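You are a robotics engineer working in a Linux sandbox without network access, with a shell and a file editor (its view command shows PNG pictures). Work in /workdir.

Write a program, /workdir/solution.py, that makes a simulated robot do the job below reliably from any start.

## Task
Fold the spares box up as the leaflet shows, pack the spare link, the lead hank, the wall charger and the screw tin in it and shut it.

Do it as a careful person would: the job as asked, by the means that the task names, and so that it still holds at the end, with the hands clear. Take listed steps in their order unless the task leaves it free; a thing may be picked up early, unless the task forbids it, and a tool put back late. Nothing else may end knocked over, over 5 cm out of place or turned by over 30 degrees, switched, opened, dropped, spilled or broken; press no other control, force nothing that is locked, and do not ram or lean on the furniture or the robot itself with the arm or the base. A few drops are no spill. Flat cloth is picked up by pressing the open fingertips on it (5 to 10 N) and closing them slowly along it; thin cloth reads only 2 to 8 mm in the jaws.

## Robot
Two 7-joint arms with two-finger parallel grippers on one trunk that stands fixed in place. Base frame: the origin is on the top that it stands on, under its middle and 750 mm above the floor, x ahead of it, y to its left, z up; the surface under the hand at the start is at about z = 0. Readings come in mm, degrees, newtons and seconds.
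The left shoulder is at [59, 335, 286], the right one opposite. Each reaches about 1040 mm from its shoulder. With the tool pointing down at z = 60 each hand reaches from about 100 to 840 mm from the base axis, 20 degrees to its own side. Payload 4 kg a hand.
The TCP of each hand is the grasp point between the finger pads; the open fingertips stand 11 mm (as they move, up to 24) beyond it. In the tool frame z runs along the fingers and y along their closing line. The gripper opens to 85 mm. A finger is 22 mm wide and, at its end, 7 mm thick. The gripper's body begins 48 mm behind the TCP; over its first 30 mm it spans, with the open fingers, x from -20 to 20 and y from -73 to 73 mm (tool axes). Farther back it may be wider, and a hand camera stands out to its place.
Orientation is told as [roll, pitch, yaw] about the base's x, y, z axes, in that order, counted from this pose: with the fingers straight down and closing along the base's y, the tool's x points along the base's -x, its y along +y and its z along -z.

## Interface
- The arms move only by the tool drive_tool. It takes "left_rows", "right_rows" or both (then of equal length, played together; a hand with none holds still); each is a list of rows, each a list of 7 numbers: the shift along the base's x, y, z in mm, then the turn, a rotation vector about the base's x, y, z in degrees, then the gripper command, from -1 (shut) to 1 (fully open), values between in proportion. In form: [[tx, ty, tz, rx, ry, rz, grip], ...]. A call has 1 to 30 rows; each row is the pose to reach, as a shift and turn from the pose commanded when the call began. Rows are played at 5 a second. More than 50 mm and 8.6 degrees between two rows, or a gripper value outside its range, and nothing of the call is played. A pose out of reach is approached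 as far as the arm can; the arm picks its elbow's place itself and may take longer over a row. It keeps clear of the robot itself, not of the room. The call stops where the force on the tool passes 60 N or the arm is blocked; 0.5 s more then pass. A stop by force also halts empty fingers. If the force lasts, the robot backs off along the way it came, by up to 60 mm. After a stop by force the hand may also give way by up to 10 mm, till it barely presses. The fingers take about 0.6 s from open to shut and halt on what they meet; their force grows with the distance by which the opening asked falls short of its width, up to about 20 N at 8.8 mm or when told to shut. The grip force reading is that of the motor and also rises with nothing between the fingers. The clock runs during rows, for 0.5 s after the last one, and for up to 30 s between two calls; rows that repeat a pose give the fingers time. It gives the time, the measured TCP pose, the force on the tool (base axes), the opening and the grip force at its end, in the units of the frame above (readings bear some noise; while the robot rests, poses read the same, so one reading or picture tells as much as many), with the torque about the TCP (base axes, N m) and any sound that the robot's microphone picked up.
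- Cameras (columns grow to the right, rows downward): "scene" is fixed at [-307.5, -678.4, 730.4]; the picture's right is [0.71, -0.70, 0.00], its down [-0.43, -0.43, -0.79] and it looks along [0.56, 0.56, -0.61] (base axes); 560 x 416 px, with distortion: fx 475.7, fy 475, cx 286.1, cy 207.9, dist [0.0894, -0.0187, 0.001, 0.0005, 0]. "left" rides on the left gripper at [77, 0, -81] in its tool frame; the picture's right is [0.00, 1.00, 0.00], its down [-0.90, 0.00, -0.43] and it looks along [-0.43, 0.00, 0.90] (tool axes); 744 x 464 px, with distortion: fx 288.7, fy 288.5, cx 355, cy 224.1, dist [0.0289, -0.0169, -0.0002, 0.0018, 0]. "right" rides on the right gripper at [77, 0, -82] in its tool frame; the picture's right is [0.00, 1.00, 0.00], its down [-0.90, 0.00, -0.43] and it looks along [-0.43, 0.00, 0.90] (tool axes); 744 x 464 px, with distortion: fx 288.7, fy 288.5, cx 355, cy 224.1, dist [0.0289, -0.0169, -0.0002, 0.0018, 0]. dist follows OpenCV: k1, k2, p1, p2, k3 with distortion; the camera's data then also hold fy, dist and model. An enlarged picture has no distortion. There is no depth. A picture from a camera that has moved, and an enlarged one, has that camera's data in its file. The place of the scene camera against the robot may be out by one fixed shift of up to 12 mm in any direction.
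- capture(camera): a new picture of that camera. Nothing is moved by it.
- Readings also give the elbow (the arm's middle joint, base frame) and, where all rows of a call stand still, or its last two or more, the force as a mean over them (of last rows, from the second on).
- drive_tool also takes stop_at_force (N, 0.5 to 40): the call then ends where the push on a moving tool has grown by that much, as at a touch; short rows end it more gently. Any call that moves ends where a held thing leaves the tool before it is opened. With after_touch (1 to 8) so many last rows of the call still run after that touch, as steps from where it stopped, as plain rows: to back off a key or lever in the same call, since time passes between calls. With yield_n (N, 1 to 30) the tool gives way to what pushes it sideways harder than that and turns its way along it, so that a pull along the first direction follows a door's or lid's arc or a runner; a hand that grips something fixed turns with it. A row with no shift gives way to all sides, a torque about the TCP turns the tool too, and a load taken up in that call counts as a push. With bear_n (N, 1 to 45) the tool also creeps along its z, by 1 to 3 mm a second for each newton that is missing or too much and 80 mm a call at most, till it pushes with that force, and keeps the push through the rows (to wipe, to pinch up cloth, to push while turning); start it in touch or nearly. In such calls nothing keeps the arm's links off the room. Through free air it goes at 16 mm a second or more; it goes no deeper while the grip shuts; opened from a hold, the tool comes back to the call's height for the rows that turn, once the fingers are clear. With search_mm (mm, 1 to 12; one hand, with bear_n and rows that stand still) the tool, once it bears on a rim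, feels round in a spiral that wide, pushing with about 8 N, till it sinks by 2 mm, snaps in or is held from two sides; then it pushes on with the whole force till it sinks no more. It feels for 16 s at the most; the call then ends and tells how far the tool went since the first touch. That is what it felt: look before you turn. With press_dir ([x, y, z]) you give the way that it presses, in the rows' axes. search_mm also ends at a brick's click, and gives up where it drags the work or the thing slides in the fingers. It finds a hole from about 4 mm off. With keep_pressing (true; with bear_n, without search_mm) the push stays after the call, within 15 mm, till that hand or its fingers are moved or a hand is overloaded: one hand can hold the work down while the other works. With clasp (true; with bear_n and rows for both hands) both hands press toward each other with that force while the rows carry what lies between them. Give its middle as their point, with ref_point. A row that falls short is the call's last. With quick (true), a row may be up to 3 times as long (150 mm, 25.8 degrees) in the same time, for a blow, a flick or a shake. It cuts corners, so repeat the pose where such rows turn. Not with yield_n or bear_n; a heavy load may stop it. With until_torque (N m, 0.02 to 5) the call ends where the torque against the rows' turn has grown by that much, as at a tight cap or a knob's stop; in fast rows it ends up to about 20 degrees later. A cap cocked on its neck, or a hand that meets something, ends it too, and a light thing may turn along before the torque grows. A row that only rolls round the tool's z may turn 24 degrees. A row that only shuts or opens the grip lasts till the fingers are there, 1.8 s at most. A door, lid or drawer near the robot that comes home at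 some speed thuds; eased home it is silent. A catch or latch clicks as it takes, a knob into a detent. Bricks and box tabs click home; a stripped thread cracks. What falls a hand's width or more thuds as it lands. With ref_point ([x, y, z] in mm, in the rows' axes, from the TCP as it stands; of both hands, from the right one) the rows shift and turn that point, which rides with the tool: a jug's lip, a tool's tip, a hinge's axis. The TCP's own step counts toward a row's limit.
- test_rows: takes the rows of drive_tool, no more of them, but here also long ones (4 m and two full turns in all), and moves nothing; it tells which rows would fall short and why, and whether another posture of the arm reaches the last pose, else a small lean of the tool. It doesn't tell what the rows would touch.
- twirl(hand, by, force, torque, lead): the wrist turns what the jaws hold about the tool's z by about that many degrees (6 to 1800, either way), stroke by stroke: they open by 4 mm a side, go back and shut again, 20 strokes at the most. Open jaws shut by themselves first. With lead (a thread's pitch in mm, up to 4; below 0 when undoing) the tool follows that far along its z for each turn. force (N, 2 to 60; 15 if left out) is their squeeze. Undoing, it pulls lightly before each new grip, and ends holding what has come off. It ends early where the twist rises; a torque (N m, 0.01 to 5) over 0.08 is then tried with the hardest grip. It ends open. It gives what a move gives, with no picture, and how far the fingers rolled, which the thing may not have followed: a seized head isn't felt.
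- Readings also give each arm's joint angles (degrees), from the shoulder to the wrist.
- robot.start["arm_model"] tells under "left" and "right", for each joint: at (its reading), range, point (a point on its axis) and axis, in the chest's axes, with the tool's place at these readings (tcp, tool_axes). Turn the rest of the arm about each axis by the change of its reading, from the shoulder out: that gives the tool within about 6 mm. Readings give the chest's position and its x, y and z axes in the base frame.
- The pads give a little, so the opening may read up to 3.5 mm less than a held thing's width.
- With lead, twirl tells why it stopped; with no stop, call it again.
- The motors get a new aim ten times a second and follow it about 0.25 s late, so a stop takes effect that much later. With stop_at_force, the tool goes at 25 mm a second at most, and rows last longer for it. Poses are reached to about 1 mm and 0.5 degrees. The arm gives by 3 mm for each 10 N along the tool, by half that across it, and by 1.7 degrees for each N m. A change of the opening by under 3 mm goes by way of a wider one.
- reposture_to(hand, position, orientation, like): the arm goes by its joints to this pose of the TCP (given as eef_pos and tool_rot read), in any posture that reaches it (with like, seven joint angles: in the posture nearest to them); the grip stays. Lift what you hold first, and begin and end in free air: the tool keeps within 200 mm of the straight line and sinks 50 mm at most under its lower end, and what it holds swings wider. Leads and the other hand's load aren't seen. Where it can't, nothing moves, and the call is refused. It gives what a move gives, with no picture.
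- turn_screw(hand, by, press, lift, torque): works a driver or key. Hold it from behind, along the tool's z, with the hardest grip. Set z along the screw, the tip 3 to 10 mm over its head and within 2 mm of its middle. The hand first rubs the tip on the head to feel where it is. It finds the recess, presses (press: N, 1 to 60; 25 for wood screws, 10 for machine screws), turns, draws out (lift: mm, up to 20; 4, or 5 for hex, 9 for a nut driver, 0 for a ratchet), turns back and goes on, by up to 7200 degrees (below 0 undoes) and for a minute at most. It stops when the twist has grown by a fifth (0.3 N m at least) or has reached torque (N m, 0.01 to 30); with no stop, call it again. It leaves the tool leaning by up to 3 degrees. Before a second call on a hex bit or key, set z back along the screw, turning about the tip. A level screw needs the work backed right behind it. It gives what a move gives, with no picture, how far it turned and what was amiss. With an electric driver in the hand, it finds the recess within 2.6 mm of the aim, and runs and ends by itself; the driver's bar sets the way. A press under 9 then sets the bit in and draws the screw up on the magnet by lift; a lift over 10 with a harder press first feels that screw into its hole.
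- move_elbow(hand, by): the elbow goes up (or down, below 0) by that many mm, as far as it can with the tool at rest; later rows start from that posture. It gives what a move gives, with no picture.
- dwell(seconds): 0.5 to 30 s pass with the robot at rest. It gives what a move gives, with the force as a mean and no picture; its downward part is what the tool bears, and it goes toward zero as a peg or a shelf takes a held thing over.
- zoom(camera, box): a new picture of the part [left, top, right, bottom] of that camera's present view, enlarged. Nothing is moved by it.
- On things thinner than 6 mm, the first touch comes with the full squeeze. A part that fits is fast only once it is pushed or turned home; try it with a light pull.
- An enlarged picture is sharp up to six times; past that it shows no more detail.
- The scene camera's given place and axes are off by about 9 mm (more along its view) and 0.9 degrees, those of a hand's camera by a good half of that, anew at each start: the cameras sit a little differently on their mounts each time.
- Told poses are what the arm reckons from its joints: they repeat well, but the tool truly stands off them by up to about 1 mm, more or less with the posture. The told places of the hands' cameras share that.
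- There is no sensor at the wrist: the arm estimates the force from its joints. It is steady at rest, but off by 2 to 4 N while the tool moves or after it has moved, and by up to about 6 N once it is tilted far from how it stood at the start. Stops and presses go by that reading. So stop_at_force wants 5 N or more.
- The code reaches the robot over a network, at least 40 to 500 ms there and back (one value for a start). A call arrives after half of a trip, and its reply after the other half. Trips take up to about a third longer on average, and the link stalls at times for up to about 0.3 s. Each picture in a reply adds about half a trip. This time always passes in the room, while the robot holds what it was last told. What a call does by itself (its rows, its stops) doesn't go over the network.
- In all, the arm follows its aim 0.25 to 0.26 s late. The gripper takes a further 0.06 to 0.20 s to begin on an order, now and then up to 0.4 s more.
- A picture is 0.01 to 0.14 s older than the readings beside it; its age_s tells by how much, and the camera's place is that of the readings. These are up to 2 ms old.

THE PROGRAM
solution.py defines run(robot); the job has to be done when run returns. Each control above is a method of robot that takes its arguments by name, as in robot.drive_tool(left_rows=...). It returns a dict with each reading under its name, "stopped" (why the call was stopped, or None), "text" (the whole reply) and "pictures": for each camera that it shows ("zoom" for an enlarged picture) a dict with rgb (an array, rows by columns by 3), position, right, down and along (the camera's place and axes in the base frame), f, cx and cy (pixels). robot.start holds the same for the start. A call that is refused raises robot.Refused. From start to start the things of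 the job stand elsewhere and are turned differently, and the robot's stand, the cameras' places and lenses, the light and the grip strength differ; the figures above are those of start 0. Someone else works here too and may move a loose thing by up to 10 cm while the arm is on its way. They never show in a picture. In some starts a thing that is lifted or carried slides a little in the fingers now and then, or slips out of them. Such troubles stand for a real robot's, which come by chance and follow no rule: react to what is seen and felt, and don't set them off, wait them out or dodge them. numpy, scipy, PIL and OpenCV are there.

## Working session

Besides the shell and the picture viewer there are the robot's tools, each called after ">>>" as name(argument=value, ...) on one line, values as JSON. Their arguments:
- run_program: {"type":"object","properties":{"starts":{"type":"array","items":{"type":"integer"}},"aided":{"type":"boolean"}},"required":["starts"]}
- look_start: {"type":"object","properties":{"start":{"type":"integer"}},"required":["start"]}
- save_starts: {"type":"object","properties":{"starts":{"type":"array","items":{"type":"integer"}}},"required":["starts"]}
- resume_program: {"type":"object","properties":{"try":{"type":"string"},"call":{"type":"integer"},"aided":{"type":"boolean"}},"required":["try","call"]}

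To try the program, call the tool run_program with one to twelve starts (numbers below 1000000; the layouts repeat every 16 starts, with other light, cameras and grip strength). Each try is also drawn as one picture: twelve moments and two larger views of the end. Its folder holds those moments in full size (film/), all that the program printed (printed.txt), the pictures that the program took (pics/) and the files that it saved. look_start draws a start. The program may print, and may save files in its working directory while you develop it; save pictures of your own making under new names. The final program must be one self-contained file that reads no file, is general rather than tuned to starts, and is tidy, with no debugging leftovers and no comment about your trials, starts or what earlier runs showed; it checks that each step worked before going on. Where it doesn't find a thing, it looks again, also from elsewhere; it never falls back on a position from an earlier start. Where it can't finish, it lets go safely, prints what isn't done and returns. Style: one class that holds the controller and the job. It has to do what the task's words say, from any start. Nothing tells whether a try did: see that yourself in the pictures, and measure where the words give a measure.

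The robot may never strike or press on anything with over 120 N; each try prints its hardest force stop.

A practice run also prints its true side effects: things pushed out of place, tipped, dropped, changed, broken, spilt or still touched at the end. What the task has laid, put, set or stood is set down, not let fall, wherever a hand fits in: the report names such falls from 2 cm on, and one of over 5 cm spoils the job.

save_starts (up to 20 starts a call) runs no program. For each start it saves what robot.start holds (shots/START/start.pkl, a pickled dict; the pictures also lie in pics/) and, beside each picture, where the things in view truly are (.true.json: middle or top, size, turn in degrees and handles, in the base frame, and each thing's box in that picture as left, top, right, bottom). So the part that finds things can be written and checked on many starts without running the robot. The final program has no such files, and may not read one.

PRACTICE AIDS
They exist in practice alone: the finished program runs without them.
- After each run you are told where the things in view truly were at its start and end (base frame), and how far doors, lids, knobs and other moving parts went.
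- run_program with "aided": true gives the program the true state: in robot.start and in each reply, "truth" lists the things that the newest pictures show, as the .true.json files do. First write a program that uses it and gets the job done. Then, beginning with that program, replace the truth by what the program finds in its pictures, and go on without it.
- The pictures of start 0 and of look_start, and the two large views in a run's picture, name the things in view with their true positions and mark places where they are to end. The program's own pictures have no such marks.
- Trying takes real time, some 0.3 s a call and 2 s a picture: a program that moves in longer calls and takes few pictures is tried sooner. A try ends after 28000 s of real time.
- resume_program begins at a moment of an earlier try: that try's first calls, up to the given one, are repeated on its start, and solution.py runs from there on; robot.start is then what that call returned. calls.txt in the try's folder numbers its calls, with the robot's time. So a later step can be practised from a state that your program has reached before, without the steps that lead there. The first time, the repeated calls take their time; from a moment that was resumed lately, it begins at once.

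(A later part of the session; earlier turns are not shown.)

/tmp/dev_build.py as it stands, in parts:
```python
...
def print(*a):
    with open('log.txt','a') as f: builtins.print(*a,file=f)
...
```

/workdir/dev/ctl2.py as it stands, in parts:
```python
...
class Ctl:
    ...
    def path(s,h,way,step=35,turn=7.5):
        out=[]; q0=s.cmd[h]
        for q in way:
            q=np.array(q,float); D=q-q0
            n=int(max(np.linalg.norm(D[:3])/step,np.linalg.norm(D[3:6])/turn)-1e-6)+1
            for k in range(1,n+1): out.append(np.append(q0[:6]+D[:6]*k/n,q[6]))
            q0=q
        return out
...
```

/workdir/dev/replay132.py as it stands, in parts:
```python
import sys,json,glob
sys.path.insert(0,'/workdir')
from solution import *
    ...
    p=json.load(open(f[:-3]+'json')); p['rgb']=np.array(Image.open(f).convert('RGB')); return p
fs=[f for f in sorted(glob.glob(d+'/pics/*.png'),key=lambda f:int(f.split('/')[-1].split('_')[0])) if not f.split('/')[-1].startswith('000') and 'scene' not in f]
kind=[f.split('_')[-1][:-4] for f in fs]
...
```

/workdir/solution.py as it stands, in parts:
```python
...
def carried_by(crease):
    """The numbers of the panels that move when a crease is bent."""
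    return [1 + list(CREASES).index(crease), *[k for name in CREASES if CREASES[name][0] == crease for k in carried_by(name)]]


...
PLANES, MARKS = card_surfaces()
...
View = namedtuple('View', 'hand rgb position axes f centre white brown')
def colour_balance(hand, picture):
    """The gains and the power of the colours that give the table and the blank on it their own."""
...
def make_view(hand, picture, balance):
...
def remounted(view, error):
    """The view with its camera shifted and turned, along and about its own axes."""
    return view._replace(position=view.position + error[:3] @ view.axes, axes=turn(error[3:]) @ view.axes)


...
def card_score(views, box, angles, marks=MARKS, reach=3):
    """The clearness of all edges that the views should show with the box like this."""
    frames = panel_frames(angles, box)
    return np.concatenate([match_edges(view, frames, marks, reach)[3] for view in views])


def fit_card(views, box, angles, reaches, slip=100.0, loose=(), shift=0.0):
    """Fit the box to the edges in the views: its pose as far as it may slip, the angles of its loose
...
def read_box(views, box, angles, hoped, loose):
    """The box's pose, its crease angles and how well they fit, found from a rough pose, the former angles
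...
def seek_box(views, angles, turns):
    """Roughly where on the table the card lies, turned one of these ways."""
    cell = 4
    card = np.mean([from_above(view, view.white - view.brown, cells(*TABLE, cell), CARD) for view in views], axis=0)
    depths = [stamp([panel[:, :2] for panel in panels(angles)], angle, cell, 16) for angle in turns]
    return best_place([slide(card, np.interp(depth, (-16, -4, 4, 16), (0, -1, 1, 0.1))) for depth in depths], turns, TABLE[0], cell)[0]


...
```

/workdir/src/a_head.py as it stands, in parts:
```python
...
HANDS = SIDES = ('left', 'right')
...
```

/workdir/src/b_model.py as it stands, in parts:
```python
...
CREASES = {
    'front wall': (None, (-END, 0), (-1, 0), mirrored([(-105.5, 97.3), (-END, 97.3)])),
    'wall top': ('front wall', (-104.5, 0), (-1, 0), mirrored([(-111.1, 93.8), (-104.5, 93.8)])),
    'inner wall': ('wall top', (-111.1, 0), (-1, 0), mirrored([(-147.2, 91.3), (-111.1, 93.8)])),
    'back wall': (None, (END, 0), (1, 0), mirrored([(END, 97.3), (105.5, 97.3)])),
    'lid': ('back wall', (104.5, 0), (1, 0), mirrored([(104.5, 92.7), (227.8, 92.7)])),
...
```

```bash
cd /workdir; sed -n 305,400p <(cat src/a_head.py src/b_model.py); sed -n 1,12p src/d_ops.py; cat > dev/replay205.py <<'EOF'
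import sys,json,glob
sys.path.insert(0,'/workdir')
from solution import *
import solution
from PIL import Image
np.set_printoptions(suppress=True,precision=1,linewidth=200)
d='/workdir/runs/100_start205'
def load(f):
    p=json.load(open(f[:-3]+'json')); p['rgb']=np.array(Image.open(f).convert('RGB')); return p
fs=[f for f in sorted(glob.glob(d+'/pics/*.png'),key=lambda f:int(f.split('/')[-1].split('_')[0])) if not f.split('/')[-1].startswith('000') and 'scene' not in f]
kind=[f.split('_')[-1][:-4] for f in fs]
bal={h:colour_balance(h,load(fs[kind.index(h)])) for h in HANDS}
V=lambda k,h=None: make_view(h or kind[k],load(fs[k]),bal[h or kind[k]])
z=kind.index('zoom'); ang=dict.fromkeys(CREASES,0.)
views=[V(k) for k in range(4)]
box,_,_=fit_card(views,seek_box(views,ang,range(-180,180,4)),ang,(16,12,8,5,3),shift=5)
box,_,m=fit_card([V(k) for k in range(4,z-2)],box,ang,(24,16,12,8,8,5,5,3,3),shift=5)
home=fit_card([remounted(V(z+i,h),m[h]) for i,h in enumerate(HANDS)],box,ang,(12,8,5,3,3),slip=0,shift=3)[2]
print(box,m,home)
pairs=[k for k in range(len(fs)-1) if kind[k]==kind[k+1]=='zoom']
W=lambda k:[remounted(V(k+i,h),m[h]+home[h]) for i,h in enumerate(HANDS)]
print([fs[k].split('/')[-1] for k in pairs])
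import pickle; pickle.dump((box,{int(fs[k].split('/')[-1][:3]):[tuple(v) for v in W(k)] for k in pairs[:12]}),open('/workdir/dev/v205.pkl','wb'))
EOF
python3 dev/replay205.py; sed -n 40,230p runs/100_start205/calls.txt | cut -c1-110 | awk 'NR%1==0' | grep -v capture | head -190
```

```text
}
for _name, _side in (('left', 1), ('right', -1)):
    for _part, _parent, _point, _out, _outline in (
            ('side', None, (0, SIDE), (0, 1), [(-EAR, SIDE), (-EAR, 134.7), (EAR, 134.7), (EAR, SIDE)]),
            ('front ear', _name + ' side', (-EAR, 0), (-1, 0), [(-EAR, 99), (-112.6, 99), (-112.6, 122.5), (-93, 132.8), (-EAR, 132.8)]),
            ('back ear', _name + ' side', (EAR, 0), (1, 0), [(EAR, 99), (109, 99), (109, 122.5), (89.3, 132.8), (EAR, 132.8)]),
            ('lid wing', 'lid', (0, WING), (0, 1), [(109.7, WING), (113, 101), (125.5, 113.3), (143.5, 122), (209.7, 122), (220.3, WING)])):
        CREASES[f'{_name} {_part}'] = (_parent, *[np.multiply(p, (1, _side)) for p in (_point, _out, _outline)])
OUTLINES = [np.array(outline, float) for outline in (FLOOR, *[crease[3] for crease in CREASES.values()])]

# The angles of the finished tray's creases, and of those that shut it.
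TRAY = {name: 89.5 for name in CREASES if 'lid' not in name and name != 'back wall'}
SHUT = {'back wall': 90, 'lid': 90, 'left lid wing': 86, 'right lid wing': 86}

# Creases that are sought together, and the angles at which they are tried.
BENDS = [(('front wall', 'wall top', 'inner wall'),
          [(a, *roll) for a in range(0, 101, 5) for roll in ((0, 0), (5, 40), (5, 80), (85, 0), (45, 85), (85, 92))]),
         (('back wall', 'lid'), list(itertools.product(range(0, 94, 3), range(0, 91, 9)))),
         *[([name], [[a] for a in range(-60 * ('ear' in name), 171, 5)])
           for name in CREASES if name.split()[-1] in ('side', 'ear', 'wing', 'flap')]]

LEAFLET = (193.0, 420.0, 268.0)     # it stands like a tent: width, length of its ridge, height


def ear_name(side, end):
    return f"{'left' if side > 0 else 'right'} {'back' if end > 0 else 'front'} ear"


def from_leaflet(points, leaflet):
    """How far points lie from the standing leaflet."""
    width, length, height = LEAFLET
    across, along = np.moveaxis(np.abs(from_base(points, leaflet)), -1, 0)
    slope = ((across - width / 2) * height + points[..., 2] * width / 2) / np.hypot(height, width / 2)
    over = np.stack([np.maximum(slope, points[..., 2] - height), along - length / 2], -1)
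    return np.linalg.norm(np.maximum(over, 0), axis=-1) + np.minimum(over.max(-1), 0)


def panel_frames(angles, box=(0, 0, 0)):
    """Axes and origin that take each panel from the flat blank to where these crease angles put it."""
    frames = {None: (turn([0, 0, box[2]]), np.array([*box[:2], 0.0]))}
    bends = turn([np.multiply((out[1], -out[0], 0), angles[name]) for name, (_, _, out, _) in CREASES.items()])
    for bend, (name, (parent, point, _, _)) in zip(bends, CREASES.items()):
        axes, origin = frames[parent]
        point = np.array([*point, CARD / 2])
        frames[name] = axes @ bend, origin + axes @ (point - bend @ point)
    return [np.array(part) for part in zip(*frames.values())]


def panels(angles):
    """The panels' outlines in the box frame."""
    return [np.insert(outline, 2, CARD / 2, axis=1) @ axes.T + origin for outline, axes, origin in zip(OUTLINES, *panel_frames(angles))]


def carried_by(crease):
    """The numbers of the panels that move when a crease is bent."""
    return [1 + list(CREASES).index(crease), *[k for name in CREASES if CREASES[name][0] == crease for k in carried_by(name)]]


def card_surfaces():
    """For each panel the planes round it (normal, offset, 1 unless it is a cut edge), and marks
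    along the rims of its faces (panel, point, direction)."""
    planes, marks = [], []
    for k, (name, outline) in enumerate(zip([None, *CREASES], OUTLINES)):
        creases = [CREASES[other][1:3] for other in CREASES if name in (other, CREASES[other][0])]
        sides = [(0, 0, -1, 0, 1), (0, 0, 1, CARD, 1)]
        for a, b in zip(outline, np.roll(outline, -1, 0)):
            length = np.linalg.norm(b - a)
            normal = spin(b - a, 90) / length
            normal *= np.sign(normal @ (a - outline.mean(0)))
            sides.append((*normal, 0, normal @ a, any(np.abs(([a, b] - np.array(point)) @ out).max() < 1.5 for point, out in creases)))
            marks += [(k, *point, z, *(b - a) / length, 0) for z in (0, CARD) for point in np.linspace(a, b, 2 * int(length / 6) + 1)[1::2]]
        planes.append((sides * 2)[:8])
    return np.array(planes, float), np.array(marks)


PLANES, MARKS = card_surfaces()

    # ------------------------------------------------------------------ the strokes of each fold

    @staticmethod
    def across(crease, out, camera):
        """A maker of poses whose outer pad (or inner one) is x outside a crease and z above the table."""
        out = np.array(out, float)
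        yaw = np.degrees(np.arctan2(out[1], out[0])) + 90 * camera

        def at(x, z, opening=60, lean=4.8, pad=1):
            return tip_pose([*(crease + x * out), z], yaw, lean * out, opening, pad * out)
        return at
[191.6 -43.5  19.8] {'left': array([ 3.2, -7.4,  3.3, -0. ,  0.1,  0.2]), 'right': array([-0.9, -2.8,  3.6, -0.2, -0.3, -0.3])} {'left': array([-1.2,  1.3,  1.9, -0. , -0. ,  0.1]), 'right': array([ 0.5,  0.3,  0.5, -0.1, -0.1, -0. ])}
['042_zoom.png', '047_zoom.png', '073_zoom.png', '095_zoom.png', '114_zoom.png', '128_zoom.png', '152_zoom.png', '170_zoom.png', '189_zoom.png', '208_zoom.png', '222_zoom.png', '244_zoom.png', '273_zoom.png', '287_zoom.png', '302_zoom.png', '343_zoom.png', '367_zoom.png', '390_zoom.png', '406_zoom.png', '430_zoom.png', '449_zoom.png', '466_zoom.png', '489_zoom.png', '508_zoom.png', '526_zoom.png', '544_zoom.png', '559_zoom.png', '584_zoom.png', '605_zoom.png']
40 113.7 s drive_tool
41 114.6 s drive_tool
42 118.5 s reposture_to
43 120.6 s drive_tool
44 123.4 s drive_tool
45 125.5 s drive_tool
46 127.0 s drive_tool
47 129.2 s drive_tool
48 131.9 s drive_tool
49 133.9 s drive_tool
50 136.0 s drive_tool
51 140.0 s reposture_to
52 141.5 s drive_tool
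53 145.1 s reposture_to
56 145.7 s zoom
57 146.0 s zoom
58 158.3 s reposture_to
59 171.2 s reposture_to
60 172.7 s drive_tool
62 174.1 s drive_tool
63 175.8 s drive_tool
64 177.9 s drive_tool
65 180.3 s drive_tool
66 181.3 s drive_tool
67 183.0 s drive_tool
68 184.6 s drive_tool
69 186.9 s drive_tool
70 199.8 s reposture_to
71 202.8 s reposture_to
74 203.5 s zoom
75 203.7 s zoom
76 223.8 s reposture_to
77 225.2 s drive_tool
79 226.7 s drive_tool
80 228.4 s drive_tool
81 230.3 s drive_tool
82 232.3 s drive_tool
83 233.2 s drive_tool
84 234.8 s drive_tool
85 236.3 s drive_tool
86 238.8 s drive_tool
87 248.3 s reposture_to
90 249.0 s zoom
91 249.3 s zoom
92 256.1 s reposture_to
93 257.6 s drive_tool
95 259.1 s drive_tool
96 260.6 s drive_tool
97 264.4 s drive_tool
98 265.7 s drive_tool
99 267.7 s drive_tool
100 270.9 s reposture_to
103 271.6 s zoom
104 271.8 s zoom
105 278.0 s reposture_to
106 279.0 s drive_tool
108 281.3 s drive_tool
109 282.2 s drive_tool
110 285.7 s reposture_to
111 288.0 s drive_tool
112 290.8 s drive_tool
113 292.9 s drive_tool
114 294.4 s drive_tool
115 296.7 s drive_tool
116 299.9 s drive_tool
117 301.9 s drive_tool
118 304.0 s drive_tool
119 307.4 s reposture_to
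120 308.9 s drive_tool
121 312.5 s reposture_to
124 313.2 s zoom
125 313.4 s zoom
126 321.3 s reposture_to
127 322.4 s drive_tool
129 324.7 s drive_tool
130 325.6 s drive_tool
131 328.8 s reposture_to
132 330.8 s drive_tool
133 335.3 s drive_tool
134 337.3 s drive_tool
135 338.8 s drive_tool
136 341.9 s reposture_to
137 343.3 s drive_tool
138 346.6 s reposture_to
141 347.4 s zoom
142 347.7 s zoom
143 355.6 s reposture_to
144 356.6 s drive_tool
146 358.9 s drive_tool
147 359.8 s drive_tool
148 363.2 s reposture_to
149 365.1 s drive_tool
150 369.5 s drive_tool
151 371.6 s drive_tool
152 373.1 s drive_tool
153 376.3 s reposture_to
154 377.8 s drive_tool
155 381.5 s reposture_to
158 382.1 s zoom
159 382.4 s zoom
160 395.2 s reposture_to
161 396.3 s drive_tool
163 398.6 s drive_tool
164 399.5 s drive_tool
165 402.2 s reposture_to
166 404.1 s drive_tool
167 408.6 s drive_tool
168 410.4 s drive_tool
169 411.9 s drive_tool
170 414.5 s reposture_to
171 416.0 s drive_tool
172 425.0 s reposture_to
175 425.7 s zoom
176 426.0 s zoom
177 435.6 s reposture_to
178 437.1 s drive_tool
180 438.7 s drive_tool
181 440.2 s drive_tool
182 441.6 s drive_tool
183 442.9 s drive_tool
184 445.2 s drive_tool
185 448.5 s reposture_to
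188 449.1 s zoom
189 449.4 s zoom
190 458.8 s reposture_to
191 459.8 s drive_tool
193 462.1 s drive_tool
194 463.0 s drive_tool
195 471.8 s reposture_to
196 473.9 s drive_tool
197 477.2 s drive_tool
198 478.2 s drive_tool
199 479.9 s drive_tool
200 481.4 s drive_tool
201 482.8 s drive_tool
202 485.1 s reposture_to
203 492.9 s reposture_to
204 494.6 s drive_tool
205 501.1 s reposture_to
208 501.8 s zoom
209 502.1 s zoom
210 518.6 s reposture_to
211 519.7 s drive_tool
213 522.2 s drive_tool
214 523.0 s drive_tool
215 531.6 s reposture_to
216 533.6 s drive_tool
217 536.5 s drive_tool
218 537.8 s drive_tool
219 538.8 s drive_tool
220 539.9 s drive_tool
221 541.0 s drive_tool
222 542.0 s drive_tool
223 543.5 s drive_tool
224 545.2 s drive_tool
225 546.5 s drive_tool
226 547.7 s drive_tool
227 548.8 s drive_tool
228 550.2 s drive_tool
229 552.2 s drive_tool
230 560.4 s reposture_to
```

```bash
cd /workdir; cat > dev/rb205.py <<'EOF'
import sys,pickle
sys.path.insert(0,'/workdir')
from solution import *
np.set_printoptions(suppress=True,precision=1,linewidth=200)
box,P=pickle.load(open('/workdir/dev/v205.pkl','rb')); P={k:[View(*v) for v in vs] for k,vs in P.items()}
ang=dict.fromkeys(CREASES,0.); loose=set()
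side=lambda n:{f'{n} side':82,f'{n} front ear':-37,f'{n} back ear':-37}
from PIL import Image
ims=[np.hstack([cv2.resize(np.clip(v.rgb,0,255).astype(np.uint8),(560,350)) for v in P[k]]) for k in (73,95,114,128,152,170,189,208)]
Image.fromarray(np.vstack([np.hstack(ims[i:i+2]) for i in range(0,8,2)])).resize((1792,1120)).save('/workdir/dev/seq205.png')
EOF
python3 dev/rb205.py; cat src/c_ctl.py | grep -n "hoped\|loose" ; grep -n "hoped\|loose" src/[d-f]_*.py
```

```text
20:        self.loose = set()              # creases that have been bent and are not locked
21:        self.hoped = {}                 # the angles that the work since the last look should have left
309:        self.loose |= set(angles)
310:        self.hoped.update(angles)
364:        if crease in self.loose:
src/f_look.py:20:        raised_lid = [(END, side * SIDE, WALL + LID) for side in (1, -1) if 'lid' in self.loose]
src/f_look.py:21:        pixels = project(view, to_base(np.vstack([*panels(self.angles), *panels({**self.angles, **self.hoped}), *raised_lid]), self.box))
src/f_look.py:78:        box, angles, fit = read_box([self.box_view(view) for view in views], self.box, self.angles, self.hoped, self.loose)
src/f_look.py:83:                other = read_box(views, rough, self.angles, self.hoped, self.loose)
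src/f_look.py:87:        self.box, self.angles, self.hoped = box, angles, {}
```

View /workdir/dev/seq205.png

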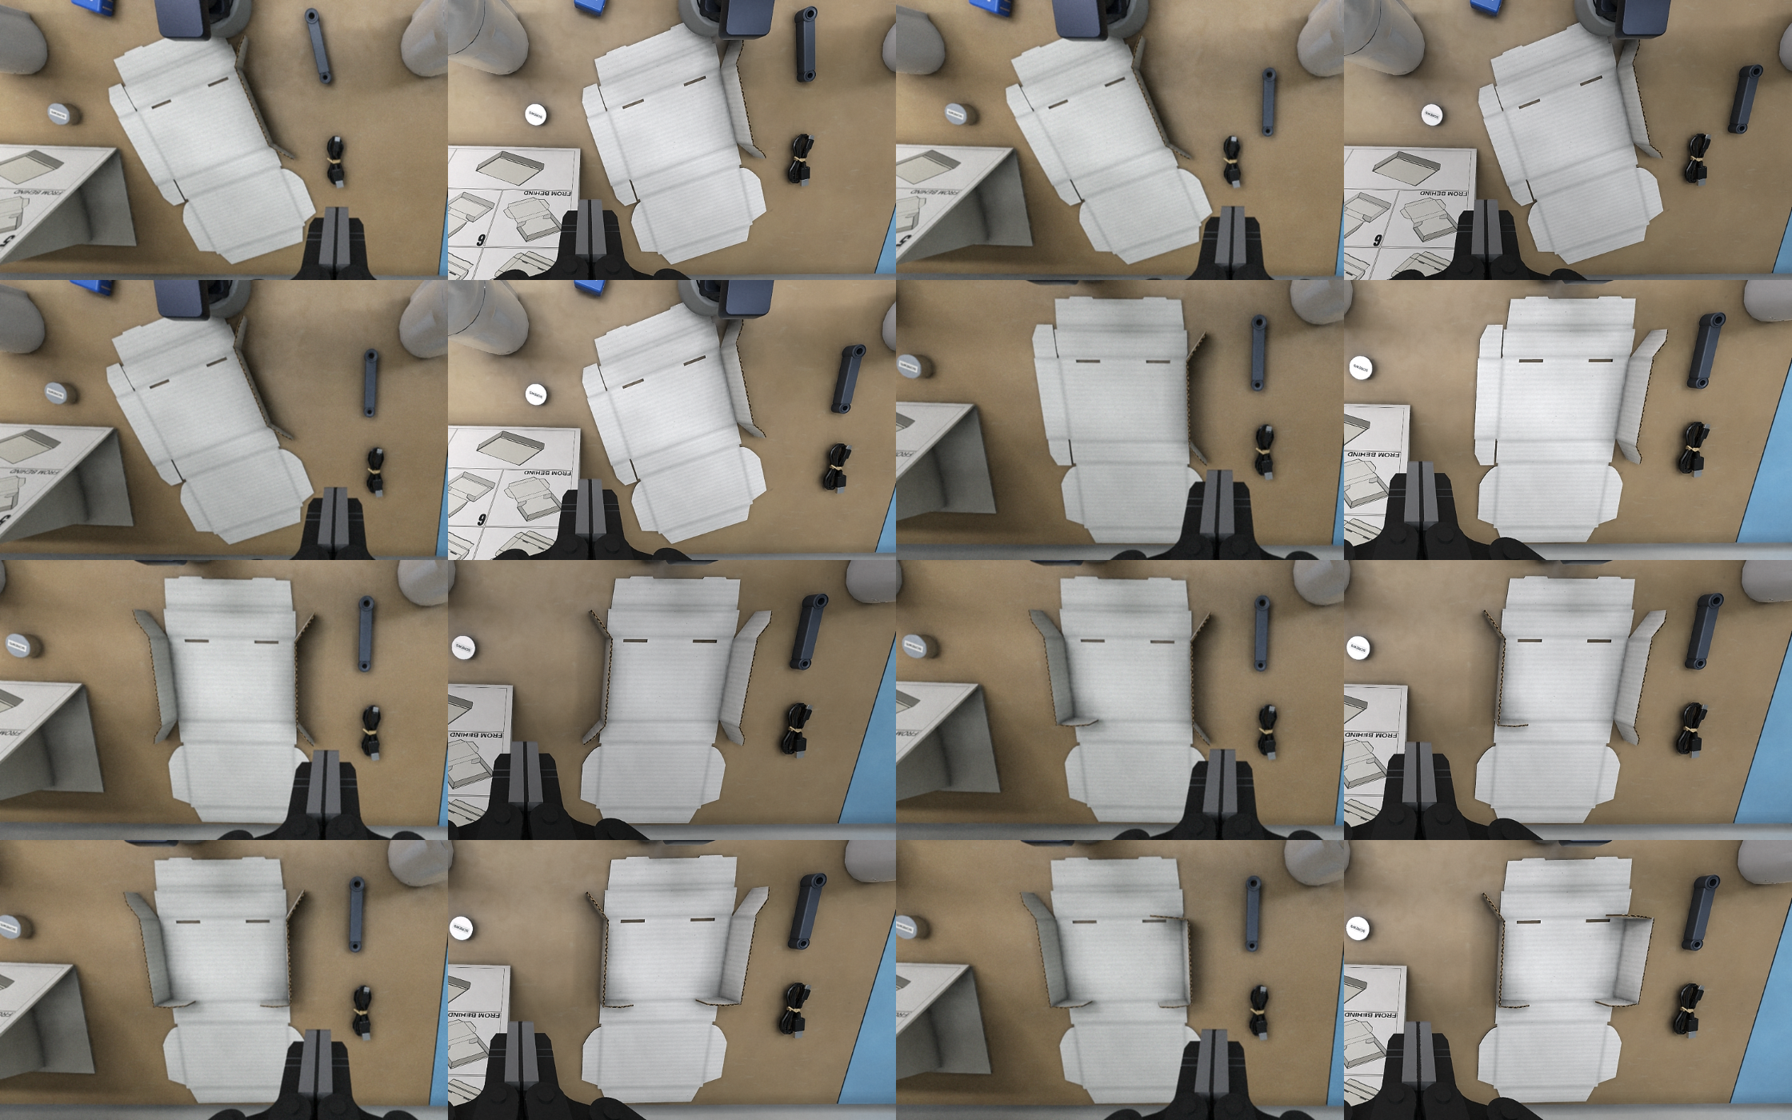

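```bash
cd /workdir; sed -n 300,375p src/c_ctl.py; cat > dev/rb205.py <<'EOF'
import sys,pickle
sys.path.insert(0,'/workdir')
from solution import *
np.set_printoptions(suppress=True,precision=1,linewidth=200)
box,P=pickle.load(open('/workdir/dev/v205.pkl','rb')); P={k:[View(*v) for v in vs] for k,vs in P.items()}
ang=dict.fromkeys(CREASES,0.); loose=set()
side=lambda n:{f'{n} side':82,f'{n} front ear':-37,f'{n} back ear':-37}
H={73:side('left'),152:side('right'),170:{'right back ear':86},189:{'left back ear':86},208:{'left front ear':86},222:{'front wall': 0, 'wall top': 3, 'inner wall': 80},244:{'front wall': 0, 'wall top': 3, 'inner wall': 80}}
for k in (47,73,95,114,128,152,170,189,208,222,244):
    hoped=H.get(k,{}); loose|=set(hoped)
    if k==128: box=np.array([222,-35,0.])
    box,ang,q=read_box(P[k],box,ang,hoped,loose)
    print(k,box,'%.2f'%q,{n:round(float(v),1) for n,v in ang.items() if n in loose})
    if k in (152,170,189):
        M=MARKS[np.isin(MARKS[:,0],carried_by('right front ear'))]
        print('   ',[(a,round(float(card_score(P[k],box,{**ang,'right front ear':a}).sum()))) for a in range(-60,171,10)])
        print('   ',[(a,round(float(card_score(P[k],box,{**ang,'right front ear':a},MARKS[::3],5).sum()))) for a in range(-60,171,10)])
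EOF
python3 dev/rb205.py
```

```text
        for stroke in strokes[held:]:
            self.go(hand, placed(hand, stroke, self.box))
        if press is not None:
            self.press_tabs(hand, press)
        if work.together:
            self.join_in(holder, work.together)
        self.go_home(hand, holder)

    def expect(self, angles):
        self.loose |= set(angles)
        self.hoped.update(angles)

    def let_go(self, holder):
        """Take the hand that bears on the front wall off it, and away from the lid."""
        hold = self.aim[holder]
        top = self.measured(holder)[2]
        self.go(holder, [*[changed(hold, z=z) for z in np.linspace(hold[2], top + 2, 4)[1:]],
                         changed(hold, x=hold[0] - 8, z=top + 5), changed(hold, x=hold[0] - 8, z=top + 25)])

    def press(self, hand, pose, force):
        """Come down on what lies under the fingertips at this pose and bear on it."""
        self.go(hand, [changed(pose, z=pose[2] + dz) for dz in (20, 10, 3, -2, -7)])
        self.bear(hand, force)

    def bear(self, hand, force):
        """Make a hand that presses down press with this force."""
        missing = force - self.state[hand + '_wrist_force'][2]
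        self.go(hand, [changed(self.aim[hand], z=self.aim[hand][2] - np.clip(missing / STIFFNESS, -3, 9))])

    def move_box(self, goal, sides=SIDES):
        """Pinch a raised side, which squares it, and slide the box; to turn it round, lift it over the things."""
        swing = wrap(goal[2] - self.box[2])
        raised = [SIGN[name] for name in sides if self.angles[name + ' side'] > 55]
        if not raised:
            return self.drag_box(goal)
        lift = 36 if abs(swing) > 90 else 0
        height = 27 if self.packed else 12
        best, top = None, -np.inf
        for swing in ([swing, swing - 360 * np.sign(swing)] if lift else [swing]):
            boxes = self.box_path(goal, swing)
            for hand, side, u, yaw, lean in itertools.product(HANDS, raised, (35, 0, -30), (0, 180), (0, 10, -10)):
                grip = tip_pose([u, side * SIDE, height], yaw, (lean, 0))
                path = np.array([placed(hand, grip, box) for box in boxes])
                path[:, 3] = path[0, 3] + boxes[:, 2] - boxes[0, 2]
                from_lid = gaps(hand_balls([changed(grip, z=z, opening=36) for z in range(50, 200, 25)]), self.card_balls(66)).min()
                room = min(self.room(hand, [changed(pose, opening=36) for pose in path]).min(), from_lid + 4)
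                score = min(room, 20) - 0.4 * abs(lean) - 0.05 * abs(u - 35)
                if room > 0 and score > top:
                    best, top = (hand, grip, side, boxes, path), score
        if best is None:
            raise Trouble('no hand can move the box')
        hand, grip, side, boxes, path = best
        if self.clear_table(boxes[-1:] if lift else boxes):
            return
        crease = 'left side' if side > 0 else 'right side'
        lean_out = 12 * cos(self.angles[crease])

        def astride(pose, box, opening):
            shift = spin([0, side * (opening / 12 + lean_out / 2)], box[2])
            return changed(pose, x=pose[0] + shift[0], y=pose[1] + shift[1], opening=opening)

        self.make_way(hand, path)
        self.travel(hand, changed(astride(path[0], boxes[0], 36), z=path[0, 2] + 100))
        self.check_box(hand)
        if crease in self.loose:
            self.expect({crease: 84})
        self.go(hand, [astride(path[0], boxes[0], 36)])
        self.go(hand, [astride(path[0], boxes[0], 18), path[0], path[0], path[0]])
        width = self.state[hand + '_gripper_width']
        if not 0.5 < width < 7:
            self.go(hand, [changed(path[0], opening=36)])
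            self.go_home(hand)
            raise Trouble('the hand has missed the side of the box')
        path[:, 2] += lift
        end = changed(path[-1], z=path[-1, 2] - lift)
        self.go(hand, [*path, end], 15, carrying=True)
47 [191.6 -43.5  19.8] 0.77 {}
73 [192.  -43.7  19.8] 0.83 {'left side': 81.1, 'left front ear': -36.2, 'left back ear': -36.3}
95 [192.3 -43.5  19.8] 0.83 {'left side': 81.2, 'left front ear': -36.2, 'left back ear': -36.5}
114 [192.  -43.6  19.8] 0.82 {'left side': 80.9, 'left front ear': -36.4, 'left back ear': -36.2}
128 [221.6  -0.3  -0.3] -0.25 {'left side': 18.6, 'left front ear': -36.2, 'left back ear': -35.8}
152 [221.1   0.2  -0.7] -0.22 {'left side': 17.0, 'left front ear': -36.2, 'left back ear': -35.8, 'right side': 131.4, 'right front ear': 0.2, 'right back ear': -1.0}
    [(-60, -138), (-50, -151), (-40, -147), (-30, -147), (-20, -148), (-10, -134), (0, -138), (10, -135), (20, -134), (30, -133), (40, -133), (50, -133), (60, -136), (70, -134), (80, -135), (90, -131), (100, -133), (110, -131), (120, -130), (130, -132), (140, -132), (150, -132), (160, -133), (170, -135)]
    [(-60, -38), (-50, -44), (-40, -40), (-30, -41), (-20, -41), (-10, -37), (0, -38), (10, -38), (20, -34), (30, -33), (40, -34), (50, -34), (60, -35), (70, -34), (80, -33), (90, -33), (100, -33), (110, -31), (120, -32), (130, -32), (140, -32), (150, -32), (160, -33), (170, -34)]
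170 [221.    7.7  -0.7] -0.07 {'left side': 36.4, 'left front ear': 92.2, 'left back ear': -15.0, 'right side': 119.6, 'right front ear': 0.9, 'right back ear': 85.9}
    [(-60, -65), (-50, -65), (-40, -59), (-30, -52), (-20, -47), (-10, -47), (0, -42), (10, -49), (20, -54), (30, -51), (40, -52), (50, -53), (60, -53), (70, -57), (80, -53), (90, -51), (100, -51), (110, -52), (120, -51), (130, -50), (140, -50), (150, -47), (160, -43), (170, -48)]
    [(-60, -14), (-50, -12), (-40, -11), (-30, -9), (-20, -8), (-10, -8), (0, -5), (10, -7), (20, -8), (30, -6), (40, -9), (50, -10), (60, -11), (70, -10), (80, -9), (90, -7), (100, -8), (110, -8), (120, -7), (130, -7), (140, -7), (150, -6), (160, -7), (170, -7)]
189 [220.8  10.7   0.7] -0.05 {'left side': 36.2, 'left front ear': 92.4, 'left back ear': 94.6, 'right side': 118.5, 'right front ear': 1.1, 'right back ear': 75.7}
    [(-60, -54), (-50, -53), (-40, -48), (-30, -38), (-20, -36), (-10, -38), (0, -33), (10, -38), (20, -43), (30, -40), (40, -42), (50, -42), (60, -43), (70, -43), (80, -46), (90, -39), (100, -41), (110, -42), (120, -42), (130, -41), (140, -40), (150, -37), (160, -30), (170, -35)]
    [(-60, -10), (-50, -11), (-40, -9), (-30, -6), (-20, -6), (-10, -6), (0, -5), (10, -6), (20, -6), (30, -5), (40, -8), (50, -8), (60, -9), (70, -8), (80, -9), (90, -5), (100, -6), (110, -7), (120, -6), (130, -6), (140, -6), (150, -6), (160, -4), (170, -4)]
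208 [220.9  17.    0.7] 0.05 {'left side': 34.5, 'left front ear': 85.7, 'left back ear': 93.5, 'right side': 114.8, 'right front ear': 1.2, 'right back ear': 75.8}
222 [230.4  34.9   0.1] 0.74 {'front wall': 1.4, 'wall top': -2.3, 'inner wall': -1.3, 'left side': 82.5, 'left front ear': 85.4, 'left back ear': 89.3, 'right side': 80.5, 'right front ear': -37.3, 'right back ear': 90.3}
244 [241.8  34.4  -1.4] 0.74 {'front wall': 1.2, 'wall top': -1.5, 'inner wall': -0.4, 'left side': 82.4, 'left front ear': 85.3, 'left back ear': 89.3, 'right side': 81.0, 'right front ear': -37.4, 'right back ear': 90.2}
```

```bash
cd /workdir; sed -i 's/\[222,-35,0.\]/[222,35,0.]/' dev/rb205.py; python3 dev/rb205.py; sed -n 1,299p src/c_ctl.py
```

```text
47 [191.6 -43.5  19.8] 0.77 {}
73 [192.  -43.7  19.8] 0.83 {'left side': 81.1, 'left front ear': -36.2, 'left back ear': -36.3}
95 [192.3 -43.5  19.8] 0.83 {'left side': 81.2, 'left front ear': -36.2, 'left back ear': -36.5}
114 [192.  -43.6  19.8] 0.82 {'left side': 80.9, 'left front ear': -36.4, 'left back ear': -36.2}
128 [221.8  35.1  -0.2] 0.81 {'left side': 81.7, 'left front ear': -36.9, 'left back ear': -36.4}
152 [221.5  36.1  -0.6] 0.86 {'left side': 81.7, 'left front ear': -37.0, 'left back ear': -36.2, 'right side': 83.3, 'right front ear': -38.1, 'right back ear': -36.5}
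    [(-60, 472), (-50, 479), (-40, 507), (-30, 488), (-20, 476), (-10, 467), (0, 471), (10, 471), (20, 472), (30, 474), (40, 474), (50, 473), (60, 476), (70, 475), (80, 477), (90, 487), (100, 481), (110, 475), (120, 471), (130, 475), (140, 475), (150, 479), (160, 479), (170, 480)]
    [(-60, 169), (-50, 170), (-40, 179), (-30, 174), (-20, 170), (-10, 166), (0, 167), (10, 166), (20, 167), (30, 168), (40, 168), (50, 166), (60, 168), (70, 168), (80, 168), (90, 174), (100, 171), (110, 168), (120, 169), (130, 169), (140, 170), (150, 171), (160, 170), (170, 172)]
170 [221.3  35.8  -0.7] 0.82 {'left side': 81.7, 'left front ear': -36.8, 'left back ear': -35.7, 'right side': 80.9, 'right front ear': 93.5, 'right back ear': 90.3}
    [(-60, 453), (-50, 456), (-40, 483), (-30, 468), (-20, 455), (-10, 446), (0, 453), (10, 449), (20, 450), (30, 452), (40, 451), (50, 453), (60, 452), (70, 456), (80, 453), (90, 465), (100, 459), (110, 454), (120, 454), (130, 452), (140, 454), (150, 456), (160, 458), (170, 457)]
    [(-60, 162), (-50, 163), (-40, 170), (-30, 167), (-20, 162), (-10, 160), (0, 160), (10, 159), (20, 159), (30, 160), (40, 160), (50, 159), (60, 160), (70, 161), (80, 160), (90, 166), (100, 164), (110, 162), (120, 162), (130, 162), (140, 163), (150, 164), (160, 163), (170, 164)]
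189 [220.4  37.7   0.7] 0.82 {'left side': 80.5, 'left front ear': -35.4, 'left back ear': 89.7, 'right side': 80.7, 'right front ear': 93.5, 'right back ear': 90.2}
    [(-60, 429), (-50, 433), (-40, 459), (-30, 444), (-20, 429), (-10, 422), (0, 427), (10, 421), (20, 425), (30, 430), (40, 426), (50, 427), (60, 426), (70, 430), (80, 430), (90, 441), (100, 432), (110, 428), (120, 427), (130, 427), (140, 428), (150, 432), (160, 434), (170, 434)]
    [(-60, 154), (-50, 155), (-40, 163), (-30, 158), (-20, 154), (-10, 152), (0, 151), (10, 149), (20, 151), (30, 154), (40, 151), (50, 151), (60, 152), (70, 152), (80, 152), (90, 158), (100, 155), (110, 152), (120, 153), (130, 153), (140, 154), (150, 156), (160, 156), (170, 156)]
208 [220.6  38.5   0.7] 0.85 {'left side': 71.4, 'left front ear': 85.2, 'left back ear': 89.8, 'right side': 80.7, 'right front ear': -37.6, 'right back ear': 90.7}
222 [230.4  34.9   0.1] 0.74 {'front wall': -0.0, 'wall top': -0.1, 'inner wall': 0.1, 'left side': 82.5, 'left front ear': 85.4, 'left back ear': 89.4, 'right side': 80.5, 'right front ear': -37.4, 'right back ear': 90.3}
244 [241.8  34.4  -1.4] 0.74 {'front wall': 0.3, 'wall top': 0.0, 'inner wall': 0.3, 'left side': 82.4, 'left front ear': 85.3, 'left back ear': 89.3, 'right side': 81.0, 'right front ear': -37.3, 'right back ear': 90.2}


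class BoxJob:
    """The controller of both arms and the job that it does."""

    def __init__(self, robot):
        self.robot = robot
        self.state = robot.start
        self.aim = {}                   # the pose last commanded to each hand
        for hand in HANDS:
            self.aim[hand] = np.array([0, 0, 0, 0, 0, 0, min(self.state[hand + '_gripper_width'], 85.0)])
            self.aim[hand] = self.measured(hand)
        self.heard = ''
        self.box = None                 # pose of the box
        self.angles = dict.fromkeys(CREASES, 0.0)
        self.things = {}                # pose of each thing that lies on the table
        self.doubtful = []              # those that showed only faintly
        self.leaflet = None
        self.wall_x = self.edge_x = np.inf
        self.loose = set()              # creases that have been bent and are not locked
        self.hoped = {}                 # the angles that the work since the last look should have left
        self.seen = None                # the state at the last look
        self.balances = {}              # the colour balance of each camera
        self.mounts = self.home_errors = dict.fromkeys(HANDS, np.zeros(6))     # the cameras' errors
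        self.packed = []
        self.load = None                # the hand that carries something
        self.shunned = []               # grips that have not worked
        self.height = TRAVEL_Z          # at which the hands pass over the box
        self.berth = 4                  # kept from the stand; it grows when the robot holds a move back

    # ------------------------------------------------------------------ moving the arms

    def measured(self, hand):
        yaw, *lean = yaw_and_lean(Rotation.from_euler('xyz', self.state[hand + '_tool_rot'], degrees=True).as_matrix() @ TOOL_DOWN)
        last = self.aim[hand]
        return np.array([*self.state[hand + '_eef_pos'], last[3] + wrap(yaw - last[3]), *lean, last[6]])

    def rows(self, hand, poses):
        start = self.aim[hand]
        turns = Rotation.from_matrix(tool_axes(poses) @ tool_axes(start).T).as_rotvec(degrees=True)
        return np.column_stack([poses[:, :3] - start[:3], turns, poses[:, 6] / 42.5 - 1]).tolist()

    def go(self, hand, poses, step=35.0, **options):
        """Lead a hand along the poses. True if a touch that was asked for has ended the move."""
        return self.drive({hand: in_steps(self.aim[hand], poses, step)}, **options)

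    def drive(self, paths, carrying=False, **options):
        """Lead one hand along its rows, or both along equally many."""
        moving, count = list(paths), max(map(len, paths.values()))
        paths = {hand: paths.get(hand, np.tile(self.aim[hand], (count, 1))) for hand in HANDS}
        while len(paths['left']):
            try:
                self.state = self.robot.drive_tool(**{hand + '_rows': self.rows(hand, paths[hand][:20]) for hand in moving}, **options)
            except self.robot.Refused as refusal:
                raise Trouble(f'the robot has refused a move ({refusal})') from refusal
            text, stopped = self.state['text'], self.state['stopped']
            self.heard += ' '.join(line for line in text.splitlines() if line.startswith('heard'))
            if not stopped and 'short by' not in text:
                self.aim = {hand: path[:20][-1] for hand, path in paths.items()}
                paths = {hand: path[20:] for hand, path in paths.items()}
                continue
            moving = HANDS if stopped else moving
            self.aim.update({hand: self.measured(hand) for hand in moving})
            if not stopped:
                self.berth += 3 * ("robot's body" in text)
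                raise Trouble('an arm cannot reach its pose')
            if 'held thing left' not in stopped:
                if 'stop_at_force' in options:
                    return True
                raise Trouble(stopped)
            if carrying:
                raise Slipped('the hand has lost what it held')
            row = int(stopped.split('row ')[1].split()[0]) - 1      # only the card has slid off a pad: go on
            for hand, path in paths.items():
                self.aim[hand][6] = path[row, 6]
                paths[hand] = np.vstack([np.linspace(self.aim[hand], path[row], 4)[1:-1], path[row:]])
        return False

    def free_room(self, balls):
        """For each set of balls, its least distance from the robot's stand, the wall or the leaflet."""
        room = np.minimum(from_stand(balls) - self.berth, self.wall_x - balls[..., 0])
        if self.leaflet is not None:
            room = np.minimum(room, from_leaflet(balls, self.leaflet))
        return (room - balls[..., 3]).min(-1)

    def room(self, hand, poses, balls=None):
        """For each pose, the least room round the hand or before the end of the arm's range."""
        poses = np.atleast_2d(poses)
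        line = arm_line(hand, poses)
        yaw = SIGN[hand] * poses[:, 3] - np.degrees(np.arctan2(line[:, 1], line[:, 0]))
        span = np.linalg.norm(line, axis=1)
        more_yaw = np.interp(span, (300, 380), (28, 0))     # a folded arm gains it by swinging its elbow
        return np.min([self.free_room(hand_balls(poses) if balls is None else balls),
                       span - REACH[0], REACH[1] - span, yaw - YAW_RANGE[0], YAW_RANGE[1] + more_yaw - yaw], axis=0)

    def arm_balls(self, hand):
        """Balls that enclose a whole arm as it stands."""
        joints = [SHOULDER * [1, SIGN[hand], 1], np.array(self.state[hand + '_elbow']), wrists(self.aim[hand])]
        links = np.vstack([np.linspace(a, b, 9) for a, b in zip(joints, joints[1:])])
        return np.vstack([hand_balls(self.aim[hand])[0], np.column_stack([links, np.full(len(links), 50)])])

    def card_balls(self, above):
        """Balls along the edges of the card, as far as it stands above a height, in the box frame."""
        points = np.vstack([along_outline(panel, 12) for panel in panels(self.angles)])
        points = np.vstack([points[points[:, 2] > above], [0, 0, -1000]])
        return np.column_stack([points, np.full(len(points), 6)])

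    def box_balls(self, above):
        return to_base(self.card_balls(above), self.box)

    def clearance(self, hand, poses, others):
        """The least room along a route, some more balls counted."""
        path = in_steps(poses[0], poses, 25)
        balls = hand_balls(path)
        return min(self.room(hand, path, balls).min(), gaps(balls, np.vstack(others)).min())

    @staticmethod
    def home(hand, place=HOME):
        return np.array(place, float) * [1, SIGN[hand], 1, SIGN[hand], 1, SIGN[hand], 1]

    def routes(self, hand, start, goal):
        """Routes by the joints between two poses in free air, those with room first."""
        others = np.vstack([self.arm_balls(OTHER[hand]), *([] if self.box is None else [self.box_balls(5)])])

        def least_room(balls):
            return min(self.free_room(balls).min(), gaps(balls, others).min())

        enough = min(least_room(hand_balls([start, goal])), 16) - 3
        stops = [None, *itertools.product((250, 170, 330), SIGN[hand] * np.array([110, 200, 20, -80]))]
        tight = []
        for stop, rise, sink in itertools.product(stops, (0, 240, 340), (0, 240, 340)):
            up, over = changed(start, z=max(rise, start[2])), changed(goal, z=max(sink, goal[2]))
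            poses = [start, up, *([changed(pose, x=stop[0], y=stop[1]) for pose in (up, over)] if stop else []), over, goal]
            poses = [start] + [pose for last, pose in zip(poses, poses[1:]) if np.abs(pose - last)[:6].max() > 1]
            joints = [self.state[hand + '_joint angles']] + [posture(hand, pose) for pose in poses[1:]]
            room = min((least_room(swing_balls(hand, *poses[k:k + 2], joints[k:k + 2])) for k in range(len(poses) - 1)), default=enough)
            if room >= enough:
                yield poses[1:]
            elif room > min(enough, 0) - 5:
                tight.append((room, poses[1:]))
        yield from (poses for _, poses in sorted(tight, key=lambda route: -route[0]))

    def travel(self, hand, goal):
        """Go straight up, across by the joints, so that the elbow keeps its place, and straight down."""
        if np.abs(self.aim[hand] - goal).max() < 2:
            return
        if self.aim[hand][2] < self.height - 1:
            up = changed(self.aim[hand], z=self.height)
            self.go(hand, [up, changed(up, opening=goal[6])], 45)
        over = changed(goal, z=max(goal[2], self.height))
        for _ in range(4):
            for route in itertools.islice(self.routes(hand, self.aim[hand], over), 6):
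                if not route or self.swing(hand, route[0]):
                    break
            else:
                raise Trouble(f'the {hand} hand has no free way')
            if all(self.swing(hand, pose) for pose in route[1:]):
                return np.abs(self.aim[hand] - goal).max() > 0.1 and self.go(hand, [over, goal], 45)
        raise Trouble(f'the {hand} hand has no free way')

    def swing(self, hand, pose):
        """Go to a pose by the joints. False if the robot will not."""
        orientation = Rotation.from_matrix(tool_axes(pose) @ TOOL_DOWN).as_euler('xyz', degrees=True)
        try:
            self.state = self.robot.reposture_to(hand=hand, position=pose[:3].tolist(), orientation=orientation.tolist(),
                                                 like=posture(hand, pose).tolist())
        except self.robot.Refused:
            return False
        self.aim[hand] = changed(pose, opening=self.aim[hand][6])
        if self.state['stopped']:
            self.aim = {each: self.measured(each) for each in HANDS}
            raise Trouble(self.state['stopped'])
        return True

    def go_home(self, *hands):
        """Take the hands to their waiting places; one that is hemmed in by the other goes second."""
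        first, *others = hands or sorted(HANDS, key=lambda hand: self.aim[hand][2])
        try:
            self.travel(first, self.home(first))
        except Trouble:
            self.travel(OTHER[first], self.home(OTHER[first], PARKS[-1]))
            others = first, OTHER[first]
        for hand in others:
            self.travel(hand, self.home(hand))

    def make_way(self, hand, path):
        """Take the other hand out of the way of this one's path."""
        balls = hand_balls([*path, *[changed(pose, z=self.height) for pose in path]])
        places = [self.home(OTHER[hand], place) for place in PARKS]
        self.travel(OTHER[hand], max(places, key=lambda place: min(gaps(hand_balls(place), balls).min(), 40)))

    # ------------------------------------------------------------------ working on the box

    def footprint(self):
        """Points round the card as it now stands, in the box frame."""
        corners = np.vstack([panel[:, :2] for panel in panels(self.angles)])
        return along_outline(cv2.convexHull(corners.astype(np.float32))[:, 0], 12)

    def box_room(self, footprint, box):
        points = to_base(footprint, box)
        room = self.wall_x - points[:, 0].max()
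        if self.leaflet is not None:
            room = min(room, outside(points, self.leaflet, LEAFLET).min())
        return room

    def choices(self, work):
        """Each way to do the work with all its poses, and the holds that stay out of its way."""
        holds = work.holds
        if work.swept is not None:
            card = self.card_balls(holds[:, 2].min() - 17)
            holds = holds[gaps(hand_balls(holds), np.vstack([card, *work.swept])) > -1]
        hold_balls = hand_balls(holds)
        choices = []
        for cost, strokes in work.ways:
            poses = np.vstack(strokes)
            poses = np.vstack([poses, *[changed(poses[k], z=max(z, poses[k, 2])) for k in (0, -1) for z in (90, 170)]])
            poses = poses[np.unique(np.round(poses / 9), axis=0, return_index=True)[1]]
            apart = gaps(hold_balls, hand_balls(poses))
            push = strokes[0][-1][:2] - strokes[0][0][:2]
            lever = np.abs((holds[:, :2] - strokes[0][0][:2]) @ spin(push, 90)) / (np.linalg.norm(push) + 0.1)
            costs = cost + 0.4 * np.hypot(holds[:, 4], holds[:, 5]) + 0.15 * lever
            keep = apart > 5
            presses = work.presses
            if presses is not None:
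                presses = presses[gaps(hand_balls(presses), hand_balls(strokes[-1])) > 5]
            if keep.any() and (presses is None or len(presses)):
                choices.append((costs[keep], strokes, poses, holds[keep], hold_balls[keep], apart[keep], presses))
        return choices

    def cast(self, choices, box, margin):
        """The best (hand, strokes, hold, press) with the box at this pose, or None."""
        best, top = None, -np.inf
        for costs, strokes, poses, holds, hold_balls, apart, presses in choices:
            for hand in HANDS:
                path = placed(hand, poses, box)
                room, press = self.room(hand, path).min(), None
                if presses is not None and room >= margin:
                    pressing = placed(OTHER[hand], presses, box)
                    rooms = np.minimum(self.room(OTHER[hand], pressing), SIGN[hand] * (path[0, 1] - pressing[:, 1]) - 60)
                    awkward = 0.3 * np.abs(presses[:, 5]) + 3 * np.abs(sin(presses[:, 3])) + 0.01 * np.abs(pressing[:, 3])
                    pick = np.argmax(np.minimum(rooms, 14) - awkward)
                    room, press = min(room, rooms[pick]), presses[pick]
                if room < margin:
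                    continue
                held = placed(OTHER[hand], holds, box)
                own_side = (SIGN[hand] * wrists(path)[:, 1]).min() - SIGN[hand] * wrists(held)[:, 1] - 40
                rooms = np.min([self.room(OTHER[hand], held, to_base(hold_balls, box)), apart + 3, own_side], axis=0)
                scores = np.minimum(np.minimum(rooms, room), 14) - costs + 0.15 * min(SIGN[hand] * path[0, 1], 0)
                scores -= 0.01 * (np.abs(held[:, 3]) + abs(path[0, 3]))
                scores[rooms < margin] = -np.inf
                if scores.max() > top:
                    best, top = (hand, strokes, holds[scores.argmax()], press), scores.max()
        return best

    def stage_for(self, cast, wanted):
        """The box pose nearest to the wanted one at which the work can be done."""
        footprint = self.footprint()
        for margin, step in ((6, 10), (3, 5)):
            shifts = np.array(list(itertools.product(range(-100, 101, step), range(-90, 91, step), (0, -8, 8, -16, 16))), float)
            for shift in shifts[np.argsort(np.linalg.norm(shifts * [1, 1, 3], axis=1), kind='stable')]:
                box = wanted + shift
                if self.box_room(footprint, box) >= margin + 2 and cast(box, margin):
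                    return box
        raise Trouble('there is no room to work on the box')

    def set_up(self, work, wanted):
        """Bring the box to where the work can be done and clear the table round it."""
        choices = self.choices(work)

        def cast_at(box, margin):
            rooms = [self.room(hand, placed(hand, np.vstack(strokes), box)).min() for hand, strokes in work.together.items()]
            return min(rooms, default=margin) >= margin and self.cast(choices, box, margin)

        for _ in range(7):
            cast = abs(wrap(self.box[2] - wanted[2])) < 90 and cast_at(self.box, 1)
            if not cast:
                self.move_box(self.stage_for(cast_at, wanted))
            elif not self.clear_table([self.box], hand_balls(placed(cast[0], np.vstack(cast[1]), self.box))):
                return cast
            self.see()
        raise Trouble('the box does not come to rest where it can be worked on')

    def perform(self, work, wanted):
        """One hand holds the box down while the other makes the strokes."""
        hand, strokes, hold, press = self.set_up(work, wanted)
        holder = OTHER[hand]
        hold = placed(holder, hold, self.box)
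        self.travel(holder, changed(hold, z=hold[2] + 100))
        self.check_box(holder)
        self.press(holder, hold, 34)
        self.travel(hand, placed(hand, strokes[0][0], self.box))
        box, anchor = self.box, self.measured(holder)[:2]
        self.expect(work.outcome)
        held = len(strokes) - work.alone
        for stroke in strokes[:held]:
            self.go(hand, placed(hand, stroke, self.box))
            self.box = box + np.append(self.measured(holder)[:2] - anchor, 0)     # it slides with the holder
        if work.alone:
            self.let_go(holder)
```

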